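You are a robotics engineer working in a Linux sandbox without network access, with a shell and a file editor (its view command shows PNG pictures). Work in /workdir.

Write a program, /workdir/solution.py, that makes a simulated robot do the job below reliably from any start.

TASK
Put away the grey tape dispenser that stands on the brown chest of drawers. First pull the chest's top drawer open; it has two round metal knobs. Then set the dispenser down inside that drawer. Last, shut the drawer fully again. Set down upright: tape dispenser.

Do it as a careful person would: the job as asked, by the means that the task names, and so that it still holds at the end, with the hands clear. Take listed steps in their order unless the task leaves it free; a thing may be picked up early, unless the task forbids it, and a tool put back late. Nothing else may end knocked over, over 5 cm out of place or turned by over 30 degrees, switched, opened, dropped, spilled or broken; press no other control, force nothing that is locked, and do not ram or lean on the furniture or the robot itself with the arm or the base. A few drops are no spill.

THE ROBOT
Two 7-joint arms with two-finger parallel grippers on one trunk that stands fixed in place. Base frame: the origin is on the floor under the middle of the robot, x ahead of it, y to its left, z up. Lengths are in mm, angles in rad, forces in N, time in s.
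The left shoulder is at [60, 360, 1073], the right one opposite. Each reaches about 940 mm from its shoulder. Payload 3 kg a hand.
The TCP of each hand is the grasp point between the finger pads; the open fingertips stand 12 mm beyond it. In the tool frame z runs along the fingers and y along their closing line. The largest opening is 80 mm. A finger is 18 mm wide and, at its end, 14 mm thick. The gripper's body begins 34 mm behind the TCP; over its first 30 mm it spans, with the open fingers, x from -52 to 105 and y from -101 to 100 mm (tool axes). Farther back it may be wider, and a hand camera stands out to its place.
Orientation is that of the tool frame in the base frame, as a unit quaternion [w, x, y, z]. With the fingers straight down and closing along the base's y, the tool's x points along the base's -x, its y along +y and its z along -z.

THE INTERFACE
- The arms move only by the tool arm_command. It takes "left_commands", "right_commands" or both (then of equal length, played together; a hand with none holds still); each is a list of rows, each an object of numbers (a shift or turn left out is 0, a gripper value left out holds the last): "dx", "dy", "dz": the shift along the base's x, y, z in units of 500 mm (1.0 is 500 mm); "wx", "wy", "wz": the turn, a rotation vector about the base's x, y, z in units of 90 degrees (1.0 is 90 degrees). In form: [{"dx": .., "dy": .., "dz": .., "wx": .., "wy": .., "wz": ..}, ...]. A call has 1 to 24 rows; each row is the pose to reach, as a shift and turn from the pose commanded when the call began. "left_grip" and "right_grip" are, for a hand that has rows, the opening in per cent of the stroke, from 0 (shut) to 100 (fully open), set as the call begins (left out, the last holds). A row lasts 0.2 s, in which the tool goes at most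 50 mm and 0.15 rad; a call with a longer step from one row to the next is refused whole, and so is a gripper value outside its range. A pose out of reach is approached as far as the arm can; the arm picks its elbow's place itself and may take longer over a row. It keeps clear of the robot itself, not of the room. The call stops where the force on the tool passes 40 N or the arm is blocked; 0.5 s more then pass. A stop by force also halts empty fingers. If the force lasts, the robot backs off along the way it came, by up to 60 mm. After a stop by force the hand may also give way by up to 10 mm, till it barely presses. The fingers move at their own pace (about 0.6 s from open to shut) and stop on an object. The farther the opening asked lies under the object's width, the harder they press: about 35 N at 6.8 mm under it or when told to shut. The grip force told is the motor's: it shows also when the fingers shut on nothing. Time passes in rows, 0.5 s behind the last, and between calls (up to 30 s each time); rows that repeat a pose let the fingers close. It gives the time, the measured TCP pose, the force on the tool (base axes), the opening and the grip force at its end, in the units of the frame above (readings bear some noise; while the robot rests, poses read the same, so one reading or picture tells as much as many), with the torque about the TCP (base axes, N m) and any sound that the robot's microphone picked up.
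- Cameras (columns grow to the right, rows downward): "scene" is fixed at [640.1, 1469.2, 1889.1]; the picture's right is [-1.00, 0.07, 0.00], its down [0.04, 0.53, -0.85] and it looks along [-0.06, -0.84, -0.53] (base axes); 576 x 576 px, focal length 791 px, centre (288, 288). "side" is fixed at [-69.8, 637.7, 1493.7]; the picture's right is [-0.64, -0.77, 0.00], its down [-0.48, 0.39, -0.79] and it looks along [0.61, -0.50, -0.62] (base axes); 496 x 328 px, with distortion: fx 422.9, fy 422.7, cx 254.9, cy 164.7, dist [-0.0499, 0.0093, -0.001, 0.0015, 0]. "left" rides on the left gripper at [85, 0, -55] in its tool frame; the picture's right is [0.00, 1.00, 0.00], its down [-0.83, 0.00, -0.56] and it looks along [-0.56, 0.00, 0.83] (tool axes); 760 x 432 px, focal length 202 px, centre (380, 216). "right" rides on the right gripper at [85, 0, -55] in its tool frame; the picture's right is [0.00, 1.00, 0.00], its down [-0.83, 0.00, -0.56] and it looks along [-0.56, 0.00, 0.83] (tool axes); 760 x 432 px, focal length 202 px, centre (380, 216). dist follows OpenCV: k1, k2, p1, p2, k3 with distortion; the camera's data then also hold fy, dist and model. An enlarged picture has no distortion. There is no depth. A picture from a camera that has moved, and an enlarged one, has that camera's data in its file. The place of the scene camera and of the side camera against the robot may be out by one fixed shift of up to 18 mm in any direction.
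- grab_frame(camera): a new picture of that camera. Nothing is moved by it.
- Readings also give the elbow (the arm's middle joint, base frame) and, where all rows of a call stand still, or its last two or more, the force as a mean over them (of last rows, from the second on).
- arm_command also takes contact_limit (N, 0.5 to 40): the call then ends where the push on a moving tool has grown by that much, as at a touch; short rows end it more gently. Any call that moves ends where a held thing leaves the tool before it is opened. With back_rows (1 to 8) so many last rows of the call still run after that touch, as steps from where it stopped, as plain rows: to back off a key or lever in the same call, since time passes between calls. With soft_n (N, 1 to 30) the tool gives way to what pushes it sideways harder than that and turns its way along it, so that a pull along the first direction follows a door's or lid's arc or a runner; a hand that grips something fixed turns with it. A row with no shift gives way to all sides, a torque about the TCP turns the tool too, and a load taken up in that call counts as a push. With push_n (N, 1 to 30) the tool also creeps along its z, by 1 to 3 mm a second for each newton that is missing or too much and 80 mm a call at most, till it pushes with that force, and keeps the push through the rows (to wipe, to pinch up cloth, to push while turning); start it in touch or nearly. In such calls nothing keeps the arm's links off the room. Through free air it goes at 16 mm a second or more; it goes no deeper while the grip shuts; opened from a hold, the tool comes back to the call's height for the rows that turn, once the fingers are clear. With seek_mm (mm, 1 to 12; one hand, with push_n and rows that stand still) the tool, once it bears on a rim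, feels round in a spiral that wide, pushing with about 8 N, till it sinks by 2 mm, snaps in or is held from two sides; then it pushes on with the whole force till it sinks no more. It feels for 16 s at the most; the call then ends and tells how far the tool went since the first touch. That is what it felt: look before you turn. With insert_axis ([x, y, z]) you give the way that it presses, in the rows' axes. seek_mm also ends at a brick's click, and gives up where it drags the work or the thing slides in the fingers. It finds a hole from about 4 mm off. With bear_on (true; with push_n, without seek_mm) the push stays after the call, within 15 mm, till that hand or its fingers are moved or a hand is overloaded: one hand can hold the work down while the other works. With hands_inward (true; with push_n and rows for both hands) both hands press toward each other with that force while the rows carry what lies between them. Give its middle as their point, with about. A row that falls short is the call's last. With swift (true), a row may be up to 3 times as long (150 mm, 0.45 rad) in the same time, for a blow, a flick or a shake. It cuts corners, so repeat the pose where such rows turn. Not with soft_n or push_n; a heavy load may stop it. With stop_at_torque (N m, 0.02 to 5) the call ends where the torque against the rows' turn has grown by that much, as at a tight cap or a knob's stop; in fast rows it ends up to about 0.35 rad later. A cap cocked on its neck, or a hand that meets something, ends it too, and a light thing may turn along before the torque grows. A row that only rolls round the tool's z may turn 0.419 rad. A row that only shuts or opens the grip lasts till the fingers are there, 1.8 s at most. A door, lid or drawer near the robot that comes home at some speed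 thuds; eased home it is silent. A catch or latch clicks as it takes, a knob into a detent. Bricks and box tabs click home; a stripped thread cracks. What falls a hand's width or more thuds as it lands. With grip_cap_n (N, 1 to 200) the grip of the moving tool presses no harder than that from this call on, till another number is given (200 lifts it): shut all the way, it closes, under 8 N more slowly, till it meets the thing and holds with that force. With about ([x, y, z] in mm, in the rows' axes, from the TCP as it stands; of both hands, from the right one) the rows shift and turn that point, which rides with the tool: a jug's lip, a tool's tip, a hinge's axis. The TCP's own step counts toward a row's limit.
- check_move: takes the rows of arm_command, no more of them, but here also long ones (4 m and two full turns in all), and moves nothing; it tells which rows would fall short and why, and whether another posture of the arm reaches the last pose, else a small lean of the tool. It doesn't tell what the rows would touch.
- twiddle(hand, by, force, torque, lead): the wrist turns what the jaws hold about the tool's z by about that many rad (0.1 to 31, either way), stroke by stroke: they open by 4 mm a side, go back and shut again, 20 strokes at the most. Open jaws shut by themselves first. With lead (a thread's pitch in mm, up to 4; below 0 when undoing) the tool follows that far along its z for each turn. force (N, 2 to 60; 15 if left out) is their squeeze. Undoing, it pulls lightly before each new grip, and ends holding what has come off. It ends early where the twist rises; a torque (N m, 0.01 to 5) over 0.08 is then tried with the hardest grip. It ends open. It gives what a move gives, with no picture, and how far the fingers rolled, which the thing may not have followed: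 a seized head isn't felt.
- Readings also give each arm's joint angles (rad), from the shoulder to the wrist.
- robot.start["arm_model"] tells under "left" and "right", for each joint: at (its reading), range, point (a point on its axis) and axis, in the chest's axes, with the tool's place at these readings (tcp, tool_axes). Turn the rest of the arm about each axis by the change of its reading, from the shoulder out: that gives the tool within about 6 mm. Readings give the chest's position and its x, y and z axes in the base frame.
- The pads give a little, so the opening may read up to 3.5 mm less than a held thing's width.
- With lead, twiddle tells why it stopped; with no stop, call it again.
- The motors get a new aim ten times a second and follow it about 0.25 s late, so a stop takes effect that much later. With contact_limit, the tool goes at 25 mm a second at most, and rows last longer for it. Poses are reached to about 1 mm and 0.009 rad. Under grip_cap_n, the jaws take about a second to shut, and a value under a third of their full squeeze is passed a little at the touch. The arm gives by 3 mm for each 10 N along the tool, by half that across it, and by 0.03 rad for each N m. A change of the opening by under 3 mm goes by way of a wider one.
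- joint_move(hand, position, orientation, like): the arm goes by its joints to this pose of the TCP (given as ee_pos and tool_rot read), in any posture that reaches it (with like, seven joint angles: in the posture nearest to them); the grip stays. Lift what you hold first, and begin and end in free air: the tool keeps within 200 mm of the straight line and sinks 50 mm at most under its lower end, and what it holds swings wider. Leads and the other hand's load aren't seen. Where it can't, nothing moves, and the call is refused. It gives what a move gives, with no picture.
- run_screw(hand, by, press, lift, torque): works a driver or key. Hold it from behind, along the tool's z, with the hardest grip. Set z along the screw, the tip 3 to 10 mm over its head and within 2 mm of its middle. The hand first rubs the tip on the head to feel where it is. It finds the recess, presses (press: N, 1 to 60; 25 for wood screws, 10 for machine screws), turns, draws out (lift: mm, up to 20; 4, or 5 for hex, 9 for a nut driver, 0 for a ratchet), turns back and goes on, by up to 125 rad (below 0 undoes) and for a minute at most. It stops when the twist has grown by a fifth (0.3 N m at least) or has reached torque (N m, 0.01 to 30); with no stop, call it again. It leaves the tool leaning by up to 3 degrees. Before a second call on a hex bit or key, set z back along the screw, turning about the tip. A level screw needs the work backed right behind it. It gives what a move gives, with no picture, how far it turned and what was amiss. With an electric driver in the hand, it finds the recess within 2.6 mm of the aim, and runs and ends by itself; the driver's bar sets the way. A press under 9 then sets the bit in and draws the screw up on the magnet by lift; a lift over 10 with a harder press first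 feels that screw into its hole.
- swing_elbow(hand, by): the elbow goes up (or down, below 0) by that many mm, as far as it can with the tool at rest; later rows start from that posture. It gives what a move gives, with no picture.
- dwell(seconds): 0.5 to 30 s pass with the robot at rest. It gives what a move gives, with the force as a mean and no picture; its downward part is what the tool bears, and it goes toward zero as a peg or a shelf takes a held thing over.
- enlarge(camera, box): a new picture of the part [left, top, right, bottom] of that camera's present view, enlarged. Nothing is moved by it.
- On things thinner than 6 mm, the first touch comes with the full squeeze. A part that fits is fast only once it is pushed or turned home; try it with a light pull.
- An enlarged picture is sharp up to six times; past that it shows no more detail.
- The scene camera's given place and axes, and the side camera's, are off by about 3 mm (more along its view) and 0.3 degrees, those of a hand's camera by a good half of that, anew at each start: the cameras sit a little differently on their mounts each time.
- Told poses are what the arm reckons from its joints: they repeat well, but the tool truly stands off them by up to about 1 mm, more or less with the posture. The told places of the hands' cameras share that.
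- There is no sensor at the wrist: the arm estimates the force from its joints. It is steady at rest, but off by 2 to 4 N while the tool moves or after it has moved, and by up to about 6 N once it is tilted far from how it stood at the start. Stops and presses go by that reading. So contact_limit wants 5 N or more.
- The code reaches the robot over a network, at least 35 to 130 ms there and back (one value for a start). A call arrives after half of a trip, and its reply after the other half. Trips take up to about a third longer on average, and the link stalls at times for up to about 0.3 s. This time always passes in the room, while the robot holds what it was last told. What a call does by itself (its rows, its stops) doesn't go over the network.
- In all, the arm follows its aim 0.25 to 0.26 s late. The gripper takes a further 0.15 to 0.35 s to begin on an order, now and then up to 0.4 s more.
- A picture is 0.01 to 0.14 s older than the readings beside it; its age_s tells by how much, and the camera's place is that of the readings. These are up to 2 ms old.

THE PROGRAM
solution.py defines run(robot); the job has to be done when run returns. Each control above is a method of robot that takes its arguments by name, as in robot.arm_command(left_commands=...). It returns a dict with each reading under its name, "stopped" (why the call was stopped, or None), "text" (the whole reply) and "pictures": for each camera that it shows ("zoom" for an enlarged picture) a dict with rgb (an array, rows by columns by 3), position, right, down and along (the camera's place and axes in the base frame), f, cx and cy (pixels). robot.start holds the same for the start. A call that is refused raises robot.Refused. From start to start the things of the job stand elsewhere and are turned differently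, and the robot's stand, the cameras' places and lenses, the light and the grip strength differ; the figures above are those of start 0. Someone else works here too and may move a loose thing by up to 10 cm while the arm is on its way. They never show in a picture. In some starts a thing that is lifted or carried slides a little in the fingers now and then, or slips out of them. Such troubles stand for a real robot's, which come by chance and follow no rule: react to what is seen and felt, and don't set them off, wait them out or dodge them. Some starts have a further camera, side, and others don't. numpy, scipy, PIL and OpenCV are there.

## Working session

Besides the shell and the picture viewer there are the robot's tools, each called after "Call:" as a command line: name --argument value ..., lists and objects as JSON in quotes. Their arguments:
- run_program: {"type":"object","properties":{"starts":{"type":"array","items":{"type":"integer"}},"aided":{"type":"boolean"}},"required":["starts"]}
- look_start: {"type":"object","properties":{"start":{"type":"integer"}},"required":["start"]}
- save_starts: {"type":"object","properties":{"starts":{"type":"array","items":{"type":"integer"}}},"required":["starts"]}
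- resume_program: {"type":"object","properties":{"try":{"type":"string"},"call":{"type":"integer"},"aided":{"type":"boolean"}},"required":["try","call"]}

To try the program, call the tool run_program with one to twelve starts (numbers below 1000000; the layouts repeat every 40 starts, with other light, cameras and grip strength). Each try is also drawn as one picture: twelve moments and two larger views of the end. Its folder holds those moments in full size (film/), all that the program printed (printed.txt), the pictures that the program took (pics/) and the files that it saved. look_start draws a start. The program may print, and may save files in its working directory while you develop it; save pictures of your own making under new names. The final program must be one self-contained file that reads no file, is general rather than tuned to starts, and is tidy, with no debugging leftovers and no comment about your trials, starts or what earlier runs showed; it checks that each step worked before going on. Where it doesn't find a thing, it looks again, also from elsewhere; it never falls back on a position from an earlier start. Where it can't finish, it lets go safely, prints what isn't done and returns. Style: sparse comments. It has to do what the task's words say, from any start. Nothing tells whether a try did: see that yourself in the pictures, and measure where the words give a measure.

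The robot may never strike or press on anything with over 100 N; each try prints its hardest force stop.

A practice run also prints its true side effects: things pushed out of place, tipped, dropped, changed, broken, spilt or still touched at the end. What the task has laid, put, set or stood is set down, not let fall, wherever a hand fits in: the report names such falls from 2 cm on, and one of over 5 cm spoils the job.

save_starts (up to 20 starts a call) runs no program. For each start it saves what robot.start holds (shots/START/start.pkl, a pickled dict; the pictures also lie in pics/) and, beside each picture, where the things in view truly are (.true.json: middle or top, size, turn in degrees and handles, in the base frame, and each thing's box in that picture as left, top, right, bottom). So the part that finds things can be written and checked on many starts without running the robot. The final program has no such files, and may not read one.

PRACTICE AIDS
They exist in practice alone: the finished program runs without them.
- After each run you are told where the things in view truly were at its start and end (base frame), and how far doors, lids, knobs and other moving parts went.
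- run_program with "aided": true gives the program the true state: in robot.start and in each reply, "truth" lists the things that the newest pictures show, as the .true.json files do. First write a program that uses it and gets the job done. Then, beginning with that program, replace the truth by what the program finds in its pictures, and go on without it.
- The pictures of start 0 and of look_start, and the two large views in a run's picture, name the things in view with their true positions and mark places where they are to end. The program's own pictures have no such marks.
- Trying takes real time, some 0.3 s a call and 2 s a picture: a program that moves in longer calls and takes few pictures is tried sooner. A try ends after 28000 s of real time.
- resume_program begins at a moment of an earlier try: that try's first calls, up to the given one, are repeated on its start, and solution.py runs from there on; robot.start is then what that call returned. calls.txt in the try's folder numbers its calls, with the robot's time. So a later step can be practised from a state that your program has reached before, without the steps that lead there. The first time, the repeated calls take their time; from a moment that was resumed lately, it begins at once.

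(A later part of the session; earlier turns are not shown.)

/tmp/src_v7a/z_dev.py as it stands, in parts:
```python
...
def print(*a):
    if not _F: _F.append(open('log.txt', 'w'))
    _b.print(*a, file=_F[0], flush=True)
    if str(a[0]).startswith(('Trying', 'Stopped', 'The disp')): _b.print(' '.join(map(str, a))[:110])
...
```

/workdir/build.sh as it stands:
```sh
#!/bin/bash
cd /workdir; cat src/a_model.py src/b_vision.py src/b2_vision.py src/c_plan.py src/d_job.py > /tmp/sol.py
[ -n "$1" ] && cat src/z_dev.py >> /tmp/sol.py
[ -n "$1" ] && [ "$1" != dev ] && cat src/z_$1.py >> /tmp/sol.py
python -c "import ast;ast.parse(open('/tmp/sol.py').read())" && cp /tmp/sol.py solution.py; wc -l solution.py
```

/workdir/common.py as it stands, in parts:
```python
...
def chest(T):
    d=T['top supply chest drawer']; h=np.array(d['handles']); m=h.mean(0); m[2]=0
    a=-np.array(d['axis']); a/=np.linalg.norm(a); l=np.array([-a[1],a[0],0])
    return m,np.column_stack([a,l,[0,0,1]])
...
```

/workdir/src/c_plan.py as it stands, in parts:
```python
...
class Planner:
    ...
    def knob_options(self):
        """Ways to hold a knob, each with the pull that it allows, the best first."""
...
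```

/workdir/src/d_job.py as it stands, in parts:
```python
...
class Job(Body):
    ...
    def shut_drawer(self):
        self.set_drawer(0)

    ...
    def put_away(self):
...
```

```bash
cd /workdir && cat src/z_res.py mkres.py; cat src/z_drop.py; ls runs/033_start81; tail -32 runs/033_start81/log.txt | cut -c1-220; tail -5 runs/033_start81/calls.txt | cut -c1-200; cat b2.sh
```

```text
_S = {116.5: ({'left': {'at': [0.02426, -0.2878, 0.08081, 2.15391, 0.02426, 1.27496, 0.09425], 'range': [[-2.86234, 2.86234], [-1.72788, 1.72788], [-2.86234, 2.86234], [0.10472, 3.03687], [-2.86234, 2.86234], [-0.57596, 3.12414], [-3.64774, 2.07694]], 'point': [[60.0, 360.0, 0.0], [60.0, 360.0, 0.0], [-29.7, 362.2, 303.0], [49.0, 353.6, 326.3], [438.4, 314.6, 293.1], [438.4, 314.6, 293.1], [526.0, 306.3, 186.1]], 'axis': [[0.0, 0.0, -1.0], [0.0242, 0.9997, 0.0], [0.2837, -0.0069, -0.9589], [0.1016, 0.9946, 0.0229], [-0.9522, 0.0905, 0.2919], [0.0945, 0.9955, -0.0004], [0.0004, 0.0003, 1.0]], 'slides': [False, False, False, False, False, False, False], 'tcp': [525.9, 306.2, 86.1], 'tool_axes': [[-1.0, 0.0004, 0.0004], [0.0004, 1.0, -0.0003], [-0.0004, -0.0003, -1.0]]}, 'right': {'at': [0.20857, -0.18919, 0.11484, 2.03872, 0.02251, 1.29119, 0.31538], 'range': [[-2.86234, 2.86234], [-1.72788, 1.72788], [-2.86234, 2.86234], [0.10472, 3.03687], [-2.86234, 2.86234], [-0.57596, 3.12414], [-3.64774, 2.07694]], 'point': [[60.0, -360.0, 0.0], [60.0, -360.0, 0.0], [1.9, -372.3, 310.4], [78.7, -346.4, 325.8], [450.6, -223.2, 298.9], [450.6, -223.2, 298.9], [534.2, -195.9, 191.9]], 'axis': [[0.0, 0.0, 1.0], [-0.207, 0.9783, 0.0], [-0.184, -0.0389, 0.9822], [-0.3158, 0.9486, -0.0216], [0.9137, 0.2979, -0.2763], [-0.31, 0.9507, 0.0001], [-0.0003, 0.0, -1.0]], 'slides': [False, False, False, False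, False, False, False], 'tcp': [534.2, -195.9, 91.9], 'tool_axes': [[-1.0, 0.0001, 0.0003], [0.0001, 1.0, 0.0], [-0.0003, 0.0, -1.0]]}}, [0.0, -0.0, 1073.0], [764.6067142726064, -9.619566595383588, 0.0], [[0.7075159809320563, -0.7066973445016973, 0.0], [0.7066973445016972, 0.7075159809320561, 0.0], [0.0, 0.0, 1.0000000000000002]], 301.22748878546923, {'left': [0.29401007294654846, 0.00843459740281105], 'right': [0.38675010204315186, 0.018415704369544983]}), 101.9: ({'left': {'at': [0.13299, 0.00192, 0.07487, 1.87064, -0.00035, 1.26868, 0.20839], 'range': [[-2.86234, 2.86234], [-1.72788, 1.72788], [-2.86234, 2.86234], [0.10472, 3.03687], [-2.86234, 2.86234], [-0.57596, 3.12414], [-3.64774, 2.07694]], 'point': [[60.0, 360.0, 0.0], [60.0, 360.0, 0.0], [60.6, 359.9, 316.0], [141.3, 342.9, 315.8], [524.1, 262.1, 280.5], [524.1, 262.1, 280.5], [610.2, 244.0, 173.5]], 'axis': [[0.0, 0.0, -1.0], [0.1327, 0.9912, 0.0], [-0.0019, 0.0002, -1.0], [0.2065, 0.9785, -0.0001], [-0.9342, 0.1972, 0.2972], [0.2066, 0.9784, 0.0002], [-0.0003, -0.0002, 1.0]], 'slides': [False, False, False, False, False, False, False], 'tcp': [610.2, 244.0, 73.5], 'tool_axes': [[-1.0, -0.0003, -0.0003], [-0.0003, 1.0, 0.0002], [0.0003, 0.0002, -1.0]]}, 'right': {'at': [0.09966, -0.37664, 0.08849, 2.47261, 0.03735, 1.04458, 0.16458], 'range': [[-2.86234, 2.86234], [-1.72788, 1.72788], [-2.86234, 2.86234], [0.10472, 3.03687], [-2.86234, 2.86234], [-0.57596, 3.12414], [-3.64774, 2.07694]], 'point': [[60.0, -360.0, 0.0], [60.0, -360.0, 0.0], [-55.7, -371.6, 293.8], [19.6, -356.7, 324.1], [387.6, -293.0, 202.5], [387.6, -293.0, 202.5], [474.5, -278.7, 95.5]], 'axis': [[0.0, 0.0, 1.0], [-0.0995, 0.995, 0.0], [-0.3661, -0.0366, 0.9299], [-0.1809, 0.983, -0.0325], [0.8533, 0.1404, -0.5022], [-0.1625, 0.9867, -0.0002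], [0.0001, -0.0002, -1.0]], 'slides': [False, False, False, False, False, False, False], 'tcp': [474.5, -278.7, -4.5], 'tool_axes': [[-1.0, 0.0014, -0.0001], [0.0014, 1.0, -0.0002], [0.0001, -0.0002, -1.0]]}}, [0.1, 0.3, 1072.8], [585.0621291631094, -199.02685988702657, 0.0], [[0.9999925942213397, -0.003848571485000403, 0.0], [0.0038485714850004034, 0.9999925942213397, 0.0], [0.0, 0.0, 0.9999999999999999]], 299.0, {'left': [0.33045196533203125, 0.03633242845535278], 'right': [0.2507317364215851, 0.03624015301465988]}), 108.3: ({'left': {'at': [0.0672, 0.02758, 0.06894, 1.98217, -0.00227, 1.13202, 0.13701], 'range': [[-2.86234, 2.86234], [-1.72788, 1.72788], [-2.86234, 2.86234], [0.10472, 3.03687], [-2.86234, 2.86234], [-0.57596, 3.12414], [-3.64774, 2.07694]], 'point': [[60.0, 360.0, 0.0], [60.0, 360.0, 0.0], [68.7, 359.4, 315.9], [150.4, 348.2, 313.6], [529.5, 296.1, 225.1], [529.5, 296.1, 225.1], [616.7, 284.1, 118.1]], 'axis': [[0.0, 0.0, -1.0], [0.0671, 0.9977, 0.0], [-0.0276, 0.0019, -0.9996], [0.1357, 0.9907, -0.0019], [-0.8967, 0.1237, 0.425], [0.1367, 0.9906, 0.0001], [0.0002, -0.0002, 1.0]], 'slides': [False, False, False, False, False, False, False], 'tcp': [616.6, 284.1, 18.1], 'tool_axes': [[-1.0, 0.0002, 0.0002], [0.0002, 1.0, 0.0002], [-0.0002, 0.0002, -1.0]]}, 'right': {'at': [0.17418, -0.18972, 0.11572, 2.16403, 0.02374, 1.16693, 0.2796], 'range': [[-2.86234, 2.86234], [-1.72788, 1.72788], [-2.86234, 2.86234], [0.10472, 3.03687], [-2.86234, 2.86234], [-0.57596, 3.12414], [-3.64774, 2.07694]], 'point': [[60.0, -360.0, 0.0], [60.0, -360.0, 0.0], [1.3, -370.3, 310.3], [78.9, -347.0, 325.8], [449.0, -239.1, 250.4], [449.0, -239.1, 250.4], [533.5, -214.9, 143.3]], 'axis': [[0.0, 0.0, 1.0], [-0.1733, 0.9849, 0.0], [-0.1857, -0.0327, 0.9821], [-0.2839, 0.9586,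 -0.0218], [0.8838, 0.2528, -0.3938], [-0.275, 0.9615, 0.0], [-0.0008, -0.0002, -1.0]], 'slides': [False, False, False, False, False, False, False], 'tcp': [533.4, -215.0, 43.3], 'tool_axes': [[-1.0, 0.001, 0.0008], [0.001, 1.0, -0.0002], [-0.0008, -0.0002, -1.0]]}}, [0.0, 0.2, 1073.2], [838.8166929097772, -82.98221851720146, 0.0], [[0.7068495325007944, -0.7073639363180798, 0.0], [0.7073639363180799, 0.7068495325007945, 0.0], [0.0, 0.0, 1.0]], 296.27858511880333, {'left': [0.2992051839828491, 0.0719633400440216], 'right': [0.30433177947998047, 0.05942429602146149]}), 133.0: ({'left': {'at': [0.28658, -0.21625, 0.1124, 2.05774, 0.02478, 1.29835, 0.38991], 'range': [[-2.86234, 2.86234], [-1.72788, 1.72788], [-2.86234, 2.86234], [0.10472, 3.03687], [-2.86234, 2.86234], [-0.57596, 3.12414], [-3.64774, 2.07694]], 'point': [[60.0, 360.0, 0.0], [60.0, 360.0, 0.0], [-5.0, 379.2, 308.6], [69.2, 347.7, 326.2], [431.0, 196.8, 302.5], [431.0, 196.8, 302.5], [512.5, 163.4, 195.5]], 'axis': [[0.0, 0.0, -1.0], [0.2827, 0.9592, 0.0], [0.2058, -0.0606, -0.9767], [0.386, 0.9222, 0.0241], [-0.891, 0.3659, 0.2687], [0.38, 0.925, 0.0002], [-0.0005, 0.0, 1.0]], 'slides': [False, False, False, False, False, False, False], 'tcp': [512.5, 163.4, 95.5], 'tool_axes': [[-1.0, -0.0002, -0.0005], [-0.0002, 1.0, 0.0], [0.0005, 0.0, -1.0]]}, 'right': {'at': [0.04328, -0.51295, 0.0754, 2.37033, 0.0384, 1.28264, 0.09809], 'range': [[-2.86234, 2.86234], [-1.72788, 1.72788], [-2.86234, 2.86234], [0.10472, 3.03687], [-2.86234, 2.86234], [-0.57596, 3.12414], [-3.64774, 2.07694]], 'point': [[60.0, -360.0, 0.0], [60.0, -360.0, 0.0], [-94.9, -366.7, 275.3], [-23.6, -357.4, 315.7], [365.8, -315.9, 285.8], [365.8, -315.9, 285.8], [453.4, -307.3, 178.9]], 'axis': [[0.0, 0.0, 1.0], [-0.0432, 0.9991, 0.0], [-0.4903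, -0.0212, 0.8713], [-0.1087, 0.9934, -0.037], [0.9543, 0.0939, -0.2837], [-0.0979, 0.9952, -0.0002], [0.0005, -0.0001, -1.0]], 'slides': [False, False, False, False, False, False, False], 'tcp': [453.5, -307.3, 78.9], 'tool_axes': [[-1.0, -0.0001, -0.0005], [-0.0001, 1.0, -0.0001], [0.0005, -0.0001, -1.0]]}}, [0.0, 0.1, 1073.0], [806.1334883445945, -115.03270841827326, 0.0], [[0.7060655093216276, -0.708146521947535, 0.0], [0.7081465219475349, 0.7060655093216276, 0.0], [0.0, 0.0, 1.0]], 299.8132752230961, {'left': [0.26009291410446167, 0.0214427150785923], 'right': [0.30941513180732727, 0.03551824018359184]})}
def run(robot):
    am, cp, p, R, pull, wood = _S[min(_S, key=lambda t: abs(t - robot.start['clock']))]
    robot.start.setdefault('arm_model', am); robot.start.setdefault('chest position', cp)
    job = Job(robot); job.call('dwell', seconds=0.5)
    job.planner = Planner(job.arms, Pose(p, R)); job.planner.pull = pull
    job.wood = wood; job.hold = ('right',)
    su = Job.stand_up; cnt = [0]
    def su2(self, *a):
        cnt[0] += 1
        if cnt[0] > 5: raise SystemExit
        su(self, *a)
    Job.stand_up = su2
    try: job.put_away()
    except (SystemExit, Failure): pass
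    finally: _pk.dump(dict(log=_LOG, wood=job.wood, chest=(job.planner.chest.p, job.planner.chest.R)), open('log.pkl', 'wb'))
"""writes src/z_res.py: continue put_away from the end of these runs"""
import pickle,sys,re,numpy as np
J=lambda x: np.asarray(x).tolist(); S={}
for run in sys.argv[1:]:
    n=int(run.split('start')[1]); d=pickle.load(open(f'runs/{run}/log.pkl','rb')); st=pickle.load(open(f'shots/{n%40}/start.pkl','rb'))
    am={h:{k:J(v) for k,v in m.items()} for h,m in st['arm_model'].items() if isinstance(m,dict)}
    last=open(f'runs/{run}/calls.txt').read().split('\n')[-2]; print(run,last)
    pull=[t for e in d['log'] for t in e['truth'] if t['name']=='top supply chest drawer']; pull=float(np.linalg.norm(np.array(pull[-1]['centre'])-pull[0]['centre']))
    S[float(last.split()[1])]=(am,J(st['chest position']),J(d['chest'][0]),J(d['chest'][1]),pull,{h:J(v) for h,v in d['wood'].items()})
open('src/z_res.py','w').write(f'''
_S = {S}
def run(robot):
    am, cp, p, R, pull, wood = _S[min(_S, key=lambda t: abs(t - robot.start['clock']))]
    robot.start.setdefault('arm_model', am); robot.start.setdefault('chest position', cp)
    job = Job(robot); job.call('dwell', seconds=0.5)
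    job.planner = Planner(job.arms, Pose(p, R)); job.planner.pull = pull
    job.wood = wood; job.hold = ('right',)
    su = Job.stand_up; cnt = [0]
    def su2(self, *a):
        cnt[0] += 1
        if cnt[0] > 5: raise SystemExit
        su(self, *a)
    Job.stand_up = su2
    try: job.put_away()
    except (SystemExit, Failure): pass
    finally: _pk.dump(dict(log=_LOG, wood=job.wood, chest=(job.planner.chest.p, job.planner.chest.R)), open('log.pkl', 'wb'))
''')


# ---- practice harness: opens the fingers while crossing the top's edge
_bring = Job.bring
_RNG = np.random.default_rng(int(_tm.time() * 1000) % 100000)
_DROPS = [2]
def _b2(self, hand, way, end):
    if _DROPS[0] <= 0: return _bring(self, hand, way, end)
    _DROPS[0] -= 1
    C = self.planner.chest
    t = _TRUTH['tape dispenser']; D = Pose([*t['centre'][:2], t['foot_top_z'][0]], turn(UP, t['yaw']))
    G = D.inverse() @ self.pose(hand)
    D = raised(D, TOP_Z + 45)
    self.move(hand, D @ G, 18)
    if self.holds(hand):
        goal = raised(end @ G.inverse(), TOP_Z + 45)
        if C.local(D.p)[0] > 0: D = D.toward(goal, 0.5)
        reach = (C.local(D.place(corners((-75, -29, 0), (75, 29, 0))))[:, 0].max() - C.local(D.p)[0])
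        part = _RNG.uniform(0, 1.3)
        D = D + C.R[:, 0] * (TOP_FRONT - part * reach - C.local(D.p)[0] + 12)
        self.move(hand, D @ G, 25)
        self.follow(hand, -np.arange(1, 5)[:, None] * 14 * C.R[:, 0], **{f'{hand}_grip': 100}); self.call('dwell', seconds=1.0)
        self.let_go(hand); self.look(hand)
        t = _TRUTH['tape dispenser']
        print('Trying DROP hd %.0f part %.2f of %.0f ->' % ((C.inverse() @ D).heading, part, reach), np.round(C.local(t['centre'])), 'tilt', t['tilt'], t['foot_top_z'], 'yaw %.0f' % (t['yaw'] - C.heading))
    raise Failure('dropped')
Job.bring = _b2
calls.txt
film
film.png
log.pkl
log.txt
pics
printed.txt
solution.py
* fit_dispenser (<[ 527.9 -227.1  744. ] 134.9>, 0.00) 0.4s
* fit_dispenser (<[ 615.7 -316.3  744. ] -46.5>, 0.00) 0.3s
* fit_dispenser (<[ 504.9 -207.6  790. ] 116.6>, 0.00) 0.3s
* find_dispenser (<[883.6  24.8 880. ] 116.8>, 0.81) 1.9s
* things | pale err [-1.4  0.2] -171 fit 0.75 | dark err [ 1.6 -0.7] -1 fit 0.36 | green err [-9.6  8.1] 5 fit 0.62
* carry_options () 0.1s
* slide_options () 1.0s
Trying again: there is no way to reach it
  158.0 joint r [ 585.2  -26.6 1134.7] F [ 1.   0.5 -0.3] op 80.0 ff 0.1 T0 q [ 0.4  0.2  0.1  1.7 -0.   1.3  0.2] [ 0.4  0.2  0.2  1.7 -0.   1.3  0.2]   
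  158.0 view#28 right ([883.0, 23.0, 916.0], 118.0, 0, [880.0, 952.0])
  160.8 joint r [ 756.7 -270.6 1141.9] F [ 1.3  0.3 -0.3] op 80.0 ff 0.1 T0 q [ 0.   0.5  0.1  1.2  0.   1.4 -1.2] [ 0.1  0.5  0.1  1.2  0.   1.4 -1.2]   
  160.8 view#29 right ([883.0, 23.0, 916.0], 118.0, 0, [880.0, 952.0])
* fit_dispenser (<[883.2  24.2 880. ] 117.6>, 0.82) 0.2s
* fit_dispenser (<[883.2  24.2 880. ] 117.6>, 0.82) 0.1s
* fit_dispenser (<[ 555.9 -306.3  715. ] 132.5>, 0.00) 0.2s
* fit_dispenser (<[ 550.2 -300.6  715. ] 132.9>, 0.00) 0.1s
* fit_dispenser (<[ 573.  -270.5  744. ] 133.3>, 0.00) 0.2s
* fit_dispenser (<[ 614.1 -314.1  744. ] -46.0>, 0.00) 0.2s
* fit_dispenser (<[ 501.  -206.4  790. ] 119.5>, 0.00) 0.3s
* find_dispenser (<[883.2  24.2 880. ] 117.6>, 0.82) 1.2s
  164.5 joint r [ 708.7  -39.  1169.1] F [0.7 0.  1.1] op 80.0 ff 0.1 T0 q [ 0.4  0.5  0.1  1.2 -0.   1.3 -0.1] [ 0.4  0.5  0.1  1.2 -0.   1.3 -0. ]   
  164.5 view#30 right ([883.0, 23.0, 916.0], 118.0, 0, [880.0, 952.0])
* fit_dispenser (<[882.9  23.9 880. ] 117.4>, 0.82) 0.3s
* fit_dispenser (<[882.8  23.9 880. ] 117.5>, 0.82) 0.2s
* fit_dispenser (<[ 555.9 -306.3  715. ] 132.5>, 0.00) 0.3s
* fit_dispenser (<[ 550.2 -300.6  715. ] 132.9>, 0.00) 0.1s
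* fit_dispenser (<[ 573.  -270.5  744. ] 133.3>, 0.00) 0.3s
* fit_dispenser (<[ 614.1 -314.1  744. ] -46.0>, 0.00) 0.3s
* fit_dispenser (<[ 501.  -206.4  790. ] 119.5>, 0.00) 0.3s
* find_dispenser (<[882.8  23.9 880. ] 117.5>, 0.82) 1.8s
* things | pale err [-2.1 -0.2] 0 fit 0.75 | dark err [ 1.9 -1.2] -1 fit 0.37 | green err [-9.2  8.7] 3 fit 0.62
Stopped: the dispenser could not be set down in the drawer. Not done: set the dispenser down in it, shut the drawer.
82 158.1 s grab_frame
83 160.8 s joint_move
84 160.9 s grab_frame
85 164.5 s joint_move
86 164.6 s grab_frame
#!/bin/bash
# condensed log between first survey and shutting
for r in "$@"; do echo "== $r"; awk '/find_dispenser/{f=1} f' runs/$r/log.txt | awk '/^\* fit_dispenser/{h=$0; next} /find_dispenser/{h=""} {if(h!="")print h; h=""; print}' | grep -v "joint\|spot_knob\|pass_knob\|^\* things\|TEXT \[.stopped" | sed 's/ q \[[^]]*\]//; s/ hand): the force on the tool changed.*//; s/; the commanded pose.*//; s/\[[-0-9., ]*\], Grip/Grip/' | cut -c1-170; done
```

```bash
cd /workdir && python - <<'EOF'
s=open('mkres.py').read()
i=s.index("    job.wood = wood; job.hold")
s=s[:i]+'''    job.wood = wood; job.planner.pull = 0
    _, hand, job.over_knob, job.farthest, *rest = job.planner.knob_options()[0]; job.hold = (hand, *rest); job.planner.pull = pull
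    try: job.put_away(); job.shut_drawer(); print('The disp OK')
    except Failure as f: print('Stopped', f)
    finally: _pk.dump(dict(log=_LOG, wood=job.wood, chest=(job.planner.chest.p, job.planner.chest.R)), open('log.pkl', 'wb'))
\'\'\')
'''
open('mkres.py','w').write(s)
EOF
python mkres.py 033_start81 && ./build.sh res && grep -n "" runs/033_start81/calls.txt | sed -n 30,52p
```

```text
033_start81 86 164.6 s grab_frame
1459 solution.py
30:30 57.6 s joint_move
31:31 57.7 s grab_frame
32:32 61.4 s joint_move
33:33 61.4 s grab_frame
34:34 67.6 s joint_move
35:35 70.2 s joint_move
36:36 71.7 s joint_move
37:37 73.9 s joint_move
38:38 76.3 s joint_move
39:39 78.5 s joint_move
40:40 78.5 s grab_frame
41:41 83.2 s arm_command
42:42 83.2 s grab_frame
43:43 84.1 s arm_command
44:44 85.7 s arm_command
45:45 87.0 s arm_command
46:46 89.8 s joint_move
47:47 92.6 s joint_move
48:48 95.3 s joint_move
49:49 95.4 s grab_frame
50:50 97.3 s joint_move
51:51 99.1 s joint_move
52:52 100.9 s joint_move
```

Call:
resume_program --try "033_start81" --call 86 --aided true

```text
start 81: the program ran to its end; ended at 416 s after 117 calls; force stops 1, the hardest at 40 N; side effects: none; picture: runs/035_start81/film.png
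truly, at the start (base frame, mm): top supply chest drawer middle [888.0, -32.0, 749.0], slid to 0.0 (shut 0.0, open 343.0); tape dispenser middle [887.0, -59.0, 916.0], turned 120.0 degrees; mug middle [730.0, 114.0, 927.0], turned -115.0 degrees; hole punch lever middle [944.0, 144.0, 938.0], turned to -0.0 degrees (shut 0.0, open 16.0); hole punch middle [937.0, 152.0, 899.0], turned 45.0 degrees
truly, at the end (base frame, mm): top supply chest drawer middle [675.0, -244.0, 749.0], slid to 300.6 (shut 0.0, open 343.0); tape dispenser middle [878.0, 59.0, 916.0], turned 121.0 degrees; top supply chest drawer inside top [718.0, -201.0, 715.0], turned -45.0 degrees; mug middle [730.0, 114.0, 927.0], turned -115.0 degrees; hole punch lever middle [944.0, 144.0, 938.0], turned to -0.0 degrees (shut 0.0, open 16.0); hole punch middle [937.0, 152.0, 899.0], turned 45.0 degrees
truly, parts that move: top supply chest drawer slides from 0 (shut) to 343 (open) mm: 0 at the start, 0 to 300.6 on the way, 300.6 at the end; hole punch lever turns from 0 (shut) to 16 (open) degrees: -0 at the start, -0 to -0 on the way, -0 at the end; second supply chest drawer slides from 0 (shut) to 343 (open) mm: 0 at the start, 0 to 0 on the way, 0 at the end
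Trying again: there is no way to reach it
Trying again: there is no way to reach it
Trying again: there is no way to reach it
Trying again: there is no way to reach it
Trying again: there is no way to reach it
Stopped the dispenser could not be set down in the drawer
```

```bash
cd /workdir && ./b2.sh 035_start81 | head -70; cat runs/035_start81/printed.txt | head
```

```text
== 035_start81
* find_dispenser (<[881.9  24.4 880. ] 117.6>, 0.82) 1.5s
  184.3 view#2 right ([883.0, 23.0, 916.0], 118.0, 0, [880.0, 952.0])
* find_dispenser (<[882.3  24.2 880. ] 118.1>, 0.82) 1.8s
* carry_options () 0.0s
* slide_options () 0.4s
* fingertip_options (85, (54.08, right, [0.0, 0.84, 0.45, 1.21, -0.7, 0.42, -2.69], (<[ 886.9  -89.6 1060. ] 15.1>, <[ 927.9  -78.6 1000.5] 15.1>, <[927.9 -78.6 930.5] 15
  194.9 view#3 right ([883.0, 23.0, 916.0], 118.0, 0, [880.0, 952.0])
* fit_dispenser (<[884.2  21.4 880. ] 117.9>, 0.90) 0.1s
  199.0 arm_c r [ 887.1  -89.7 1060. ] F [1.3 0.4 1.7] op 0.0 ff 14.5 T0  {'right_grip': 0}  
  199.8 arm_c r [ 887.1  -89.7 1060. ] F [1.2 0.1 1.6] op 0.0 ff 14.3 T0  {'right_grip': 0}  
  201.5 arm_c r [ 927.2  -78.8 1000.7] F [0.3 0.5 2.2] op 0.0 ff 14.7 T0    
  204.3 arm_c r [928.8 -78.2 949.6] F [1.1 0.  3.2] op 0.0 ff 14.8 T0  {'contact_limit': 10}  
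  205.8 arm_c r [927.8 -78.7 931.5] F [ 1.8 -0.7  2.5] op 0.0 ff 14.7 T0  {'contact_limit': 10}  
  208.9 arm_c r [886.9 -50.3 930.8] F [ 5.5 -3.   3.4] op 0.0 ff 14.2 T0  {'contact_limit': 20}  
  210.8 arm_c r [894.4 -54.1 941.9] F [1.8 0.9 1.7] op 0.0 ff 14.2 T0    
  212.2 arm_c r [ 894.1  -54.  1012.7] F [ 2.1 -0.3  2.6] op 0.0 ff 14.7 T0    
  213.6 arm_c r [ 853.6  -65.4 1059.7] F [2.  1.9 0.8] op 0.0 ff 14.7 T0    
  215.1 arm_c r [ 853.6  -65.3 1059.7] F [1.3 1.4 1.1] op 80.0 ff 0.0 T0  {'right_grip': 100}  
  218.6 view#4 right ([872.0, 40.0, 916.0], 113.0, 0, [880.0, 952.0])
  221.5 view#5 right ([872.0, 40.0, 916.0], 113.0, 0, [880.0, 952.0])
* find_dispenser (<[871.2  41.3 880. ] 112.2>, 0.83) 1.6s
  224.6 view#6 right ([872.0, 40.0, 916.0], 113.0, 0, [880.0, 952.0])
* find_dispenser (<[872.2  41.8 880. ] 110.8>, 0.83) 2.0s
* carry_options () 0.0s
* slide_options () 0.4s
* fingertip_options (109, (54.03, right, [0.31, 0.79, 0.04, 1.23, -0.22, 0.35, -2.9], (<[ 881.3  -68.4 1060. ] 15.1>, <[ 922.2  -57.4 1000.5] 15.1>, <[922.2 -57.4 930.5] 
  235.5 view#7 right ([872.0, 40.0, 916.0], 113.0, 0, [880.0, 952.0])
* fit_dispenser (<[873.3  38.6 880. ] 112.3>, 0.92) 0.1s
  239.8 arm_c r [ 881.1  -68.4 1060. ] F [ 1.5  0.4 -0.1] op 0.0 ff 13.9 T0  {'right_grip': 0}  
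  240.6 arm_c r [ 881.1  -68.4 1060. ] F [ 1.7  0.4 -0.2] op 0.0 ff 14.6 T0  {'right_grip': 0}  
  242.4 arm_c r [ 922.   -57.3 1000.9] F [0.8 0.8 2.1] op 0.0 ff 14.2 T0    
  245.1 arm_c r [922.  -57.7 949.9] F [2.1 1.3 0.9] op 0.0 ff 14.6 T0  {'contact_limit': 10}  
  246.7 arm_c r [922.7 -57.4 931.3] F [1.2 0.8 1.1] op 0.0 ff 14.2 T0  {'contact_limit': 10}  
  249.1 arm_c r [898.7 -35.3 934.5] F [ 4.8 -5.5  5.3] op 0.0 ff 13.9 T0  {'contact_limit': 20}  
  251.0 arm_c r [903.9 -38.2 941.8] F [0.7 0.2 1.3] op 0.0 ff 14.0 T0    
  252.4 arm_c r [ 904.5  -38.9 1011.8] F [ 0.7  0.  -0.2] op 0.0 ff 14.1 T0    
  253.8 arm_c r [ 863.1  -48.1 1060.6] F [2.2 0.3 0.6] op 0.0 ff 14.2 T0    
  255.1 arm_c r [ 863.1  -48.2 1060.2] F [1.1 0.4 0.7] op 79.8 ff 0.0 T0  {'right_grip': 100}  
  258.9 view#8 right ([864.0, 51.0, 916.0], 110.0, 0, [880.0, 952.0])
  261.7 view#9 right ([864.0, 51.0, 916.0], 110.0, 0, [880.0, 952.0])
* find_dispenser (<[864.   52.2 880. ] 108.8>, 0.82) 1.5s
  264.7 view#10 right ([864.0, 51.0, 916.0], 110.0, 0, [880.0, 952.0])
* find_dispenser (<[865.2  52.3 880. ] 108.9>, 0.82) 1.8s
* carry_options () 0.0s
* slide_options () 0.3s
* fingertip_options (145, (55.85, right, [0.22, 0.77, 0.18, 1.27, -0.45, 0.35, -2.75], (<[ 870.7  -59.1 1060. ] 15.1>, <[ 911.7  -48.  1000.5] 15.1>, <[911.7 -48.  930.5]
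  274.9 view#11 right ([864.0, 51.0, 916.0], 110.0, 0, [880.0, 952.0])
* fit_dispenser (<[865.8  49.7 880. ] 109.8>, 0.91) 0.1s
  278.8 arm_c r [ 870.8  -59.  1060.3] F [ 2.1 -0.1  1.9] op 0.0 ff 17.6 T0  {'right_grip': 0}  
  279.5 arm_c r [ 870.8  -59.  1060.3] F [2.2 0.  1.9] op 0.0 ff 17.5 T0  {'right_grip': 0}  
  281.3 arm_c r [ 911.6  -47.7 1000.5] F [0.1 0.7 1.3] op 0.0 ff 17.3 T0    
  284.0 arm_c r [912.  -48.7 950. ] F [ 3.  -0.5  2.7] op 0.0 ff 17.2 T0  {'contact_limit': 10}  
  285.5 arm_c r [911.1 -47.5 930.2] F [0.8 0.3 2.5] op 0.0 ff 17.7 T0  {'contact_limit': 10}  
  287.2 arm_c r [905.9 -30.1 932.8] F [-0.2 -2.4  3.9] op 0.0 ff 17.6 T0  {'contact_limit': 20}  
  289.2 arm_c r [907.9 -36.6 942.5] F [ 0.5  1.4 -0.2] op 0.0 ff 17.6 T0    
  290.5 arm_c r [ 907.8  -36.7 1012.9] F [ 1.9 -0.5 -0.1] op 0.0 ff 17.8 T0    
  292.0 arm_c r [ 866.7  -47.5 1059.8] F [0.9 0.4 2.3] op 0.0 ff 17.0 T0    
  293.4 arm_c r [ 866.7  -47.5 1060.1] F [0.8 0.  2.2] op 79.6 ff 0.0 T0  {'right_grip': 100}  
  297.2 view#12 right ([863.0, 56.0, 916.0], 110.0, 0, [880.0, 952.0])
  300.0 view#13 right ([863.0, 56.0, 916.0], 110.0, 0, [880.0, 952.0])
* find_dispenser (<[863.2  57.7 880. ] 109.2>, 0.83) 1.5s
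  303.0 view#14 right ([863.0, 56.0, 916.0], 110.0, 0, [880.0, 952.0])
* find_dispenser (<[863.5  57.5 880. ] 109.4>, 0.83) 2.2s
* carry_options () 0.0s
* slide_options () 0.4s
* fingertip_options (153, (54.09, right, [-0.12, 0.68, 0.65, 1.52, -1.11, 0.43, -2.25], (<[ 798.5  -31.3 1060. ] 15.1>, <[ 839.4  -20.3 1000.5] 15.1>, <[839.4 -20.3 930.5
  313.4 view#15 right ([863.0, 56.0, 916.0], 110.0, 0, [880.0, 952.0])
* fit_dispenser (<[864.5  53.2 880. ] 109.4>, 0.79) 0.1s
  317.5 arm_c r [ 798.4  -31.8 1059.7] F [ 2.2 -0.7  3.3] op 0.0 ff 15.1 T0  {'right_grip': 0}  
Trying again: there is no way to reach it
Trying again: there is no way to reach it
Trying again: there is no way to reach it
Trying again: there is no way to reach it
Trying again: there is no way to reach it
Stopped the dispenser could not be set down in the drawer
```

View /workdir/runs/035_start81/film.png

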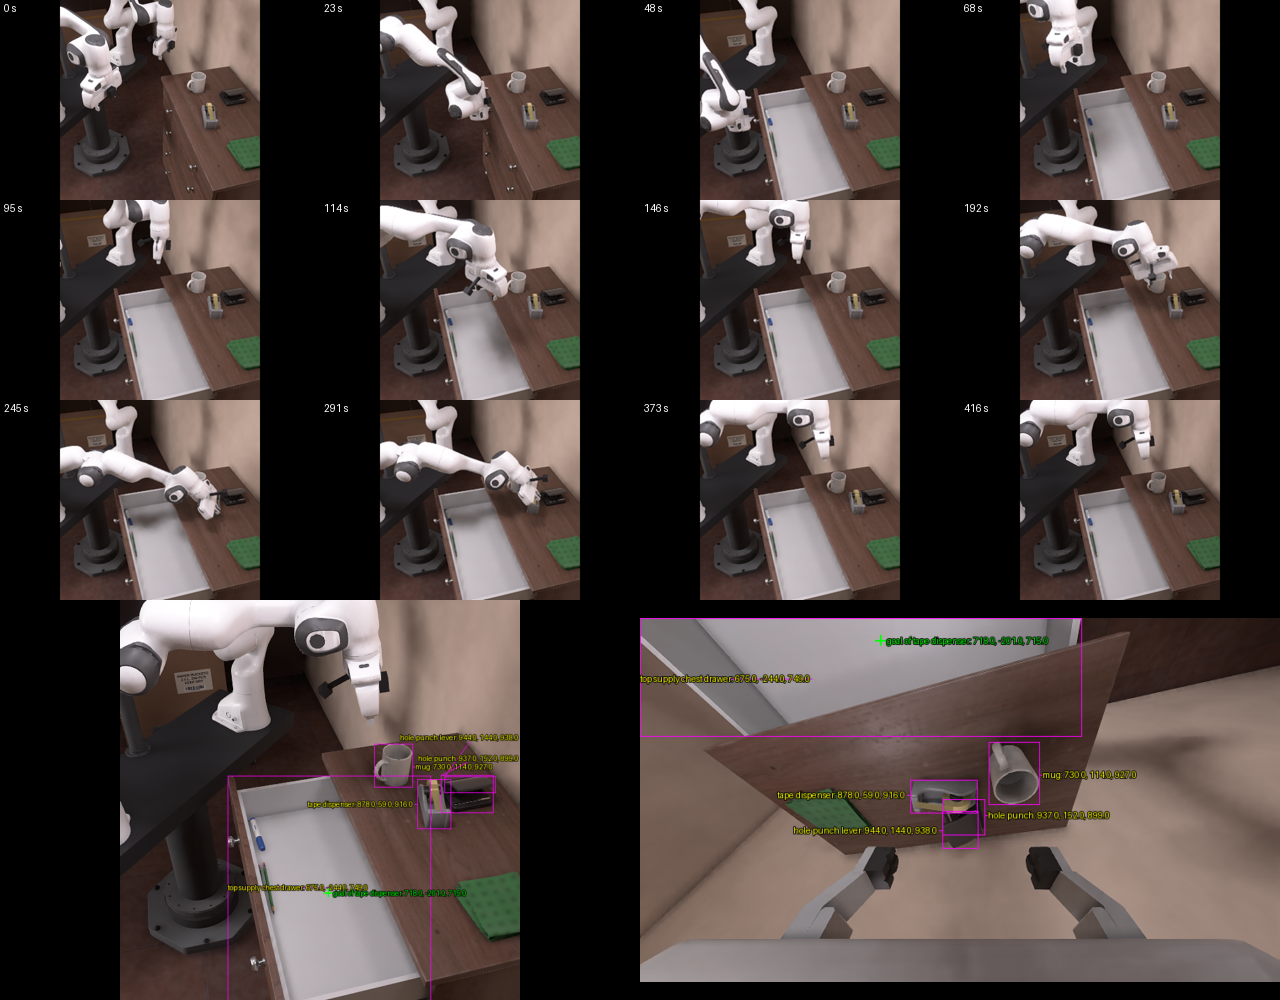

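```bash
cd /workdir && ls pics | head -50; ls runs | head -12; ls runs/001*/pics runs/002*/pics | head -60; ./b2.sh 035_start81 | sed -n 70,100p
```

```text
drawer_views.png
gain.png
hull_010_start1.png
hull_010_start7.png
lowfit.png
lowfit_s.png
lying.png
ov.png
views.png
003_start8
004_start34
005_start17
006_start34
007_start2
008_start2
009_start2
010_start0
010_start1
010_start7
010_start9
011_start1
  317.5 arm_c r [ 798.4  -31.8 1059.7] F [ 2.2 -0.7  3.3] op 0.0 ff 15.1 T0  {'right_grip': 0}  
  318.2 arm_c r [ 798.4  -31.8 1059.7] F [ 2.3 -0.8  3.4] op 0.0 ff 14.3 T0  {'right_grip': 0}  
  320.0 arm_c r [ 839.1  -19.5 1000.7] F [1.8 0.9 1.2] op 0.0 ff 15.0 T0    
  322.8 arm_c r [839.7 -20.5 950.8] F [1.6 1.2 0.7] op 0.0 ff 14.8 T0  {'contact_limit': 10}  
  324.4 arm_c r [839.4 -20.8 930.2] F [1.6 1.1 3.5] op 0.0 ff 14.8 T0  {'contact_limit': 10}  
  327.2 arm_c r [877.7  -6.1 932.5] F [ 0.  -0.5  1.5] op 0.0 ff 0.2 T0  {'contact_limit': 20} stopped in row 10 (right hand): the force on the tool passed its limit at 4
     TEXT ['stops so far: 1, the hardest at 40 N', 'stopped in row 10 (right hand): the force on the tool passed its limit at 40 N (the readings are from after the stop)
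  329.1 arm_c r [868.8  -9.4 944.6] F [1.3 1.5 0.4] op 0.0 ff 0.1 T0    
  330.5 arm_c r [ 869.    -9.2 1014.8] F [ 1.9 -0.5  0.2] op 0.0 ff 0.0 T0    
  331.8 arm_c r [ 827.3  -21.2 1059.7] F [2.1 1.1 2.1] op 0.0 ff 0.1 T0    
  333.4 arm_c r [ 827.4  -21.2 1059.7] F [2.2 1.4 2.1] op 80.0 ff 0.1 T0  {'right_grip': 100}  
  338.4 view#16 right ([878.0, 59.0, 916.0], 121.0, 0, [880.0, 952.0])
  341.2 view#17 right ([878.0, 59.0, 916.0], 121.0, 0, [880.0, 952.0])
* find_dispenser (<[878.2  61.3 880. ] 119.8>, 0.82) 1.5s
  345.1 view#18 right ([878.0, 59.0, 916.0], 121.0, 0, [880.0, 952.0])
* find_dispenser (<[879.3  60.7 880. ] 120.2>, 0.82) 2.1s
* carry_options () 0.0s
* slide_options () 0.3s
* fingertip_options () 2.4s
Trying again: there is no way to reach it
  352.4 view#19 right ([878.0, 59.0, 916.0], 121.0, 0, [880.0, 952.0])
  355.1 view#20 right ([878.0, 59.0, 916.0], 121.0, 0, [880.0, 952.0])
* find_dispenser (<[879.1  61.5 880. ] 119.4>, 0.81) 1.4s
  358.9 view#21 right ([878.0, 59.0, 916.0], 121.0, 0, [880.0, 952.0])
* find_dispenser (<[879.2  61.2 880. ] 120.1>, 0.82) 2.0s
* carry_options () 0.0s
* slide_options () 0.4s
* fingertip_options () 2.8s
Trying again: there is no way to reach it
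  366.5 view#22 right ([878.0, 59.0, 916.0], 121.0, 0, [880.0, 952.0])
  369.2 view#23 right ([878.0, 59.0, 916.0], 121.0, 0, [880.0, 952.0])ls: cannot access 'runs/001*/pics': No such file or directory
ls: cannot access 'runs/002*/pics': No such file or directory
```

```bash
cd /workdir && ls runs/003_start8 runs/003_start8/pics runs/004_start34/pics | head -70; grep -l enlarge runs/*/calls.txt
```

```text
runs/003_start8:
calls.txt
film
film.png
pics
printed.txt
snaps.pkl
solution.py

runs/003_start8/pics:
000_left.json
000_left.png
000_right.json
000_right.png
000_scene.json
000_scene.png
000_side.json
000_side.png
003_right.json
003_right.png
004_zoom.json
004_zoom.png
008_right.json
008_right.png
009_zoom.json
009_zoom.png
011_right.json
011_right.png
012_zoom.json
012_zoom.png
015_right.json
015_right.png
016_zoom.json
016_zoom.png
018_zoom.json
018_zoom.png
027_right.json
027_right.png
029_right.json
029_right.png
030_scene.json
030_scene.png

runs/004_start34/pics:
000_left.json
000_left.png
000_right.json
000_right.png
000_scene.json
000_scene.png
000_side.json
000_side.png
003_right.json
003_right.png
004_zoom.json
004_zoom.png
007_right.json
007_right.png
008_zoom.json
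008_zoom.png
010_right.json
010_right.png
011_zoom.json
011_zoom.png
019_right.json
019_right.png
022_right.json
022_right.png
027_right.json
027_right.png
runs/003_start8/calls.txt
runs/004_start34/calls.txt
runs/005_start17/calls.txt
```

```bash
cd /workdir && python - <<'EOF'
from PIL import Image
import glob
fs=sorted(glob.glob('runs/00[345]_start*/pics/*zoom.png'))
print(fs)
W=Image.new('RGB',(1600,1200))
for i,f in enumerate(fs[:12]):
    im=Image.open(f); im.thumbnail((400,400)); W.paste(im,(i%4*400,i//4*400))
W.save('pics/zooms.png')
EOF
```

```text
['runs/003_start8/pics/004_zoom.png', 'runs/003_start8/pics/009_zoom.png', 'runs/003_start8/pics/012_zoom.png', 'runs/003_start8/pics/016_zoom.png', 'runs/003_start8/pics/018_zoom.png', 'runs/004_start34/pics/004_zoom.png', 'runs/004_start34/pics/008_zoom.png', 'runs/004_start34/pics/011_zoom.png', 'runs/005_start17/pics/003_zoom.png', 'runs/005_start17/pics/006_zoom.png']
```

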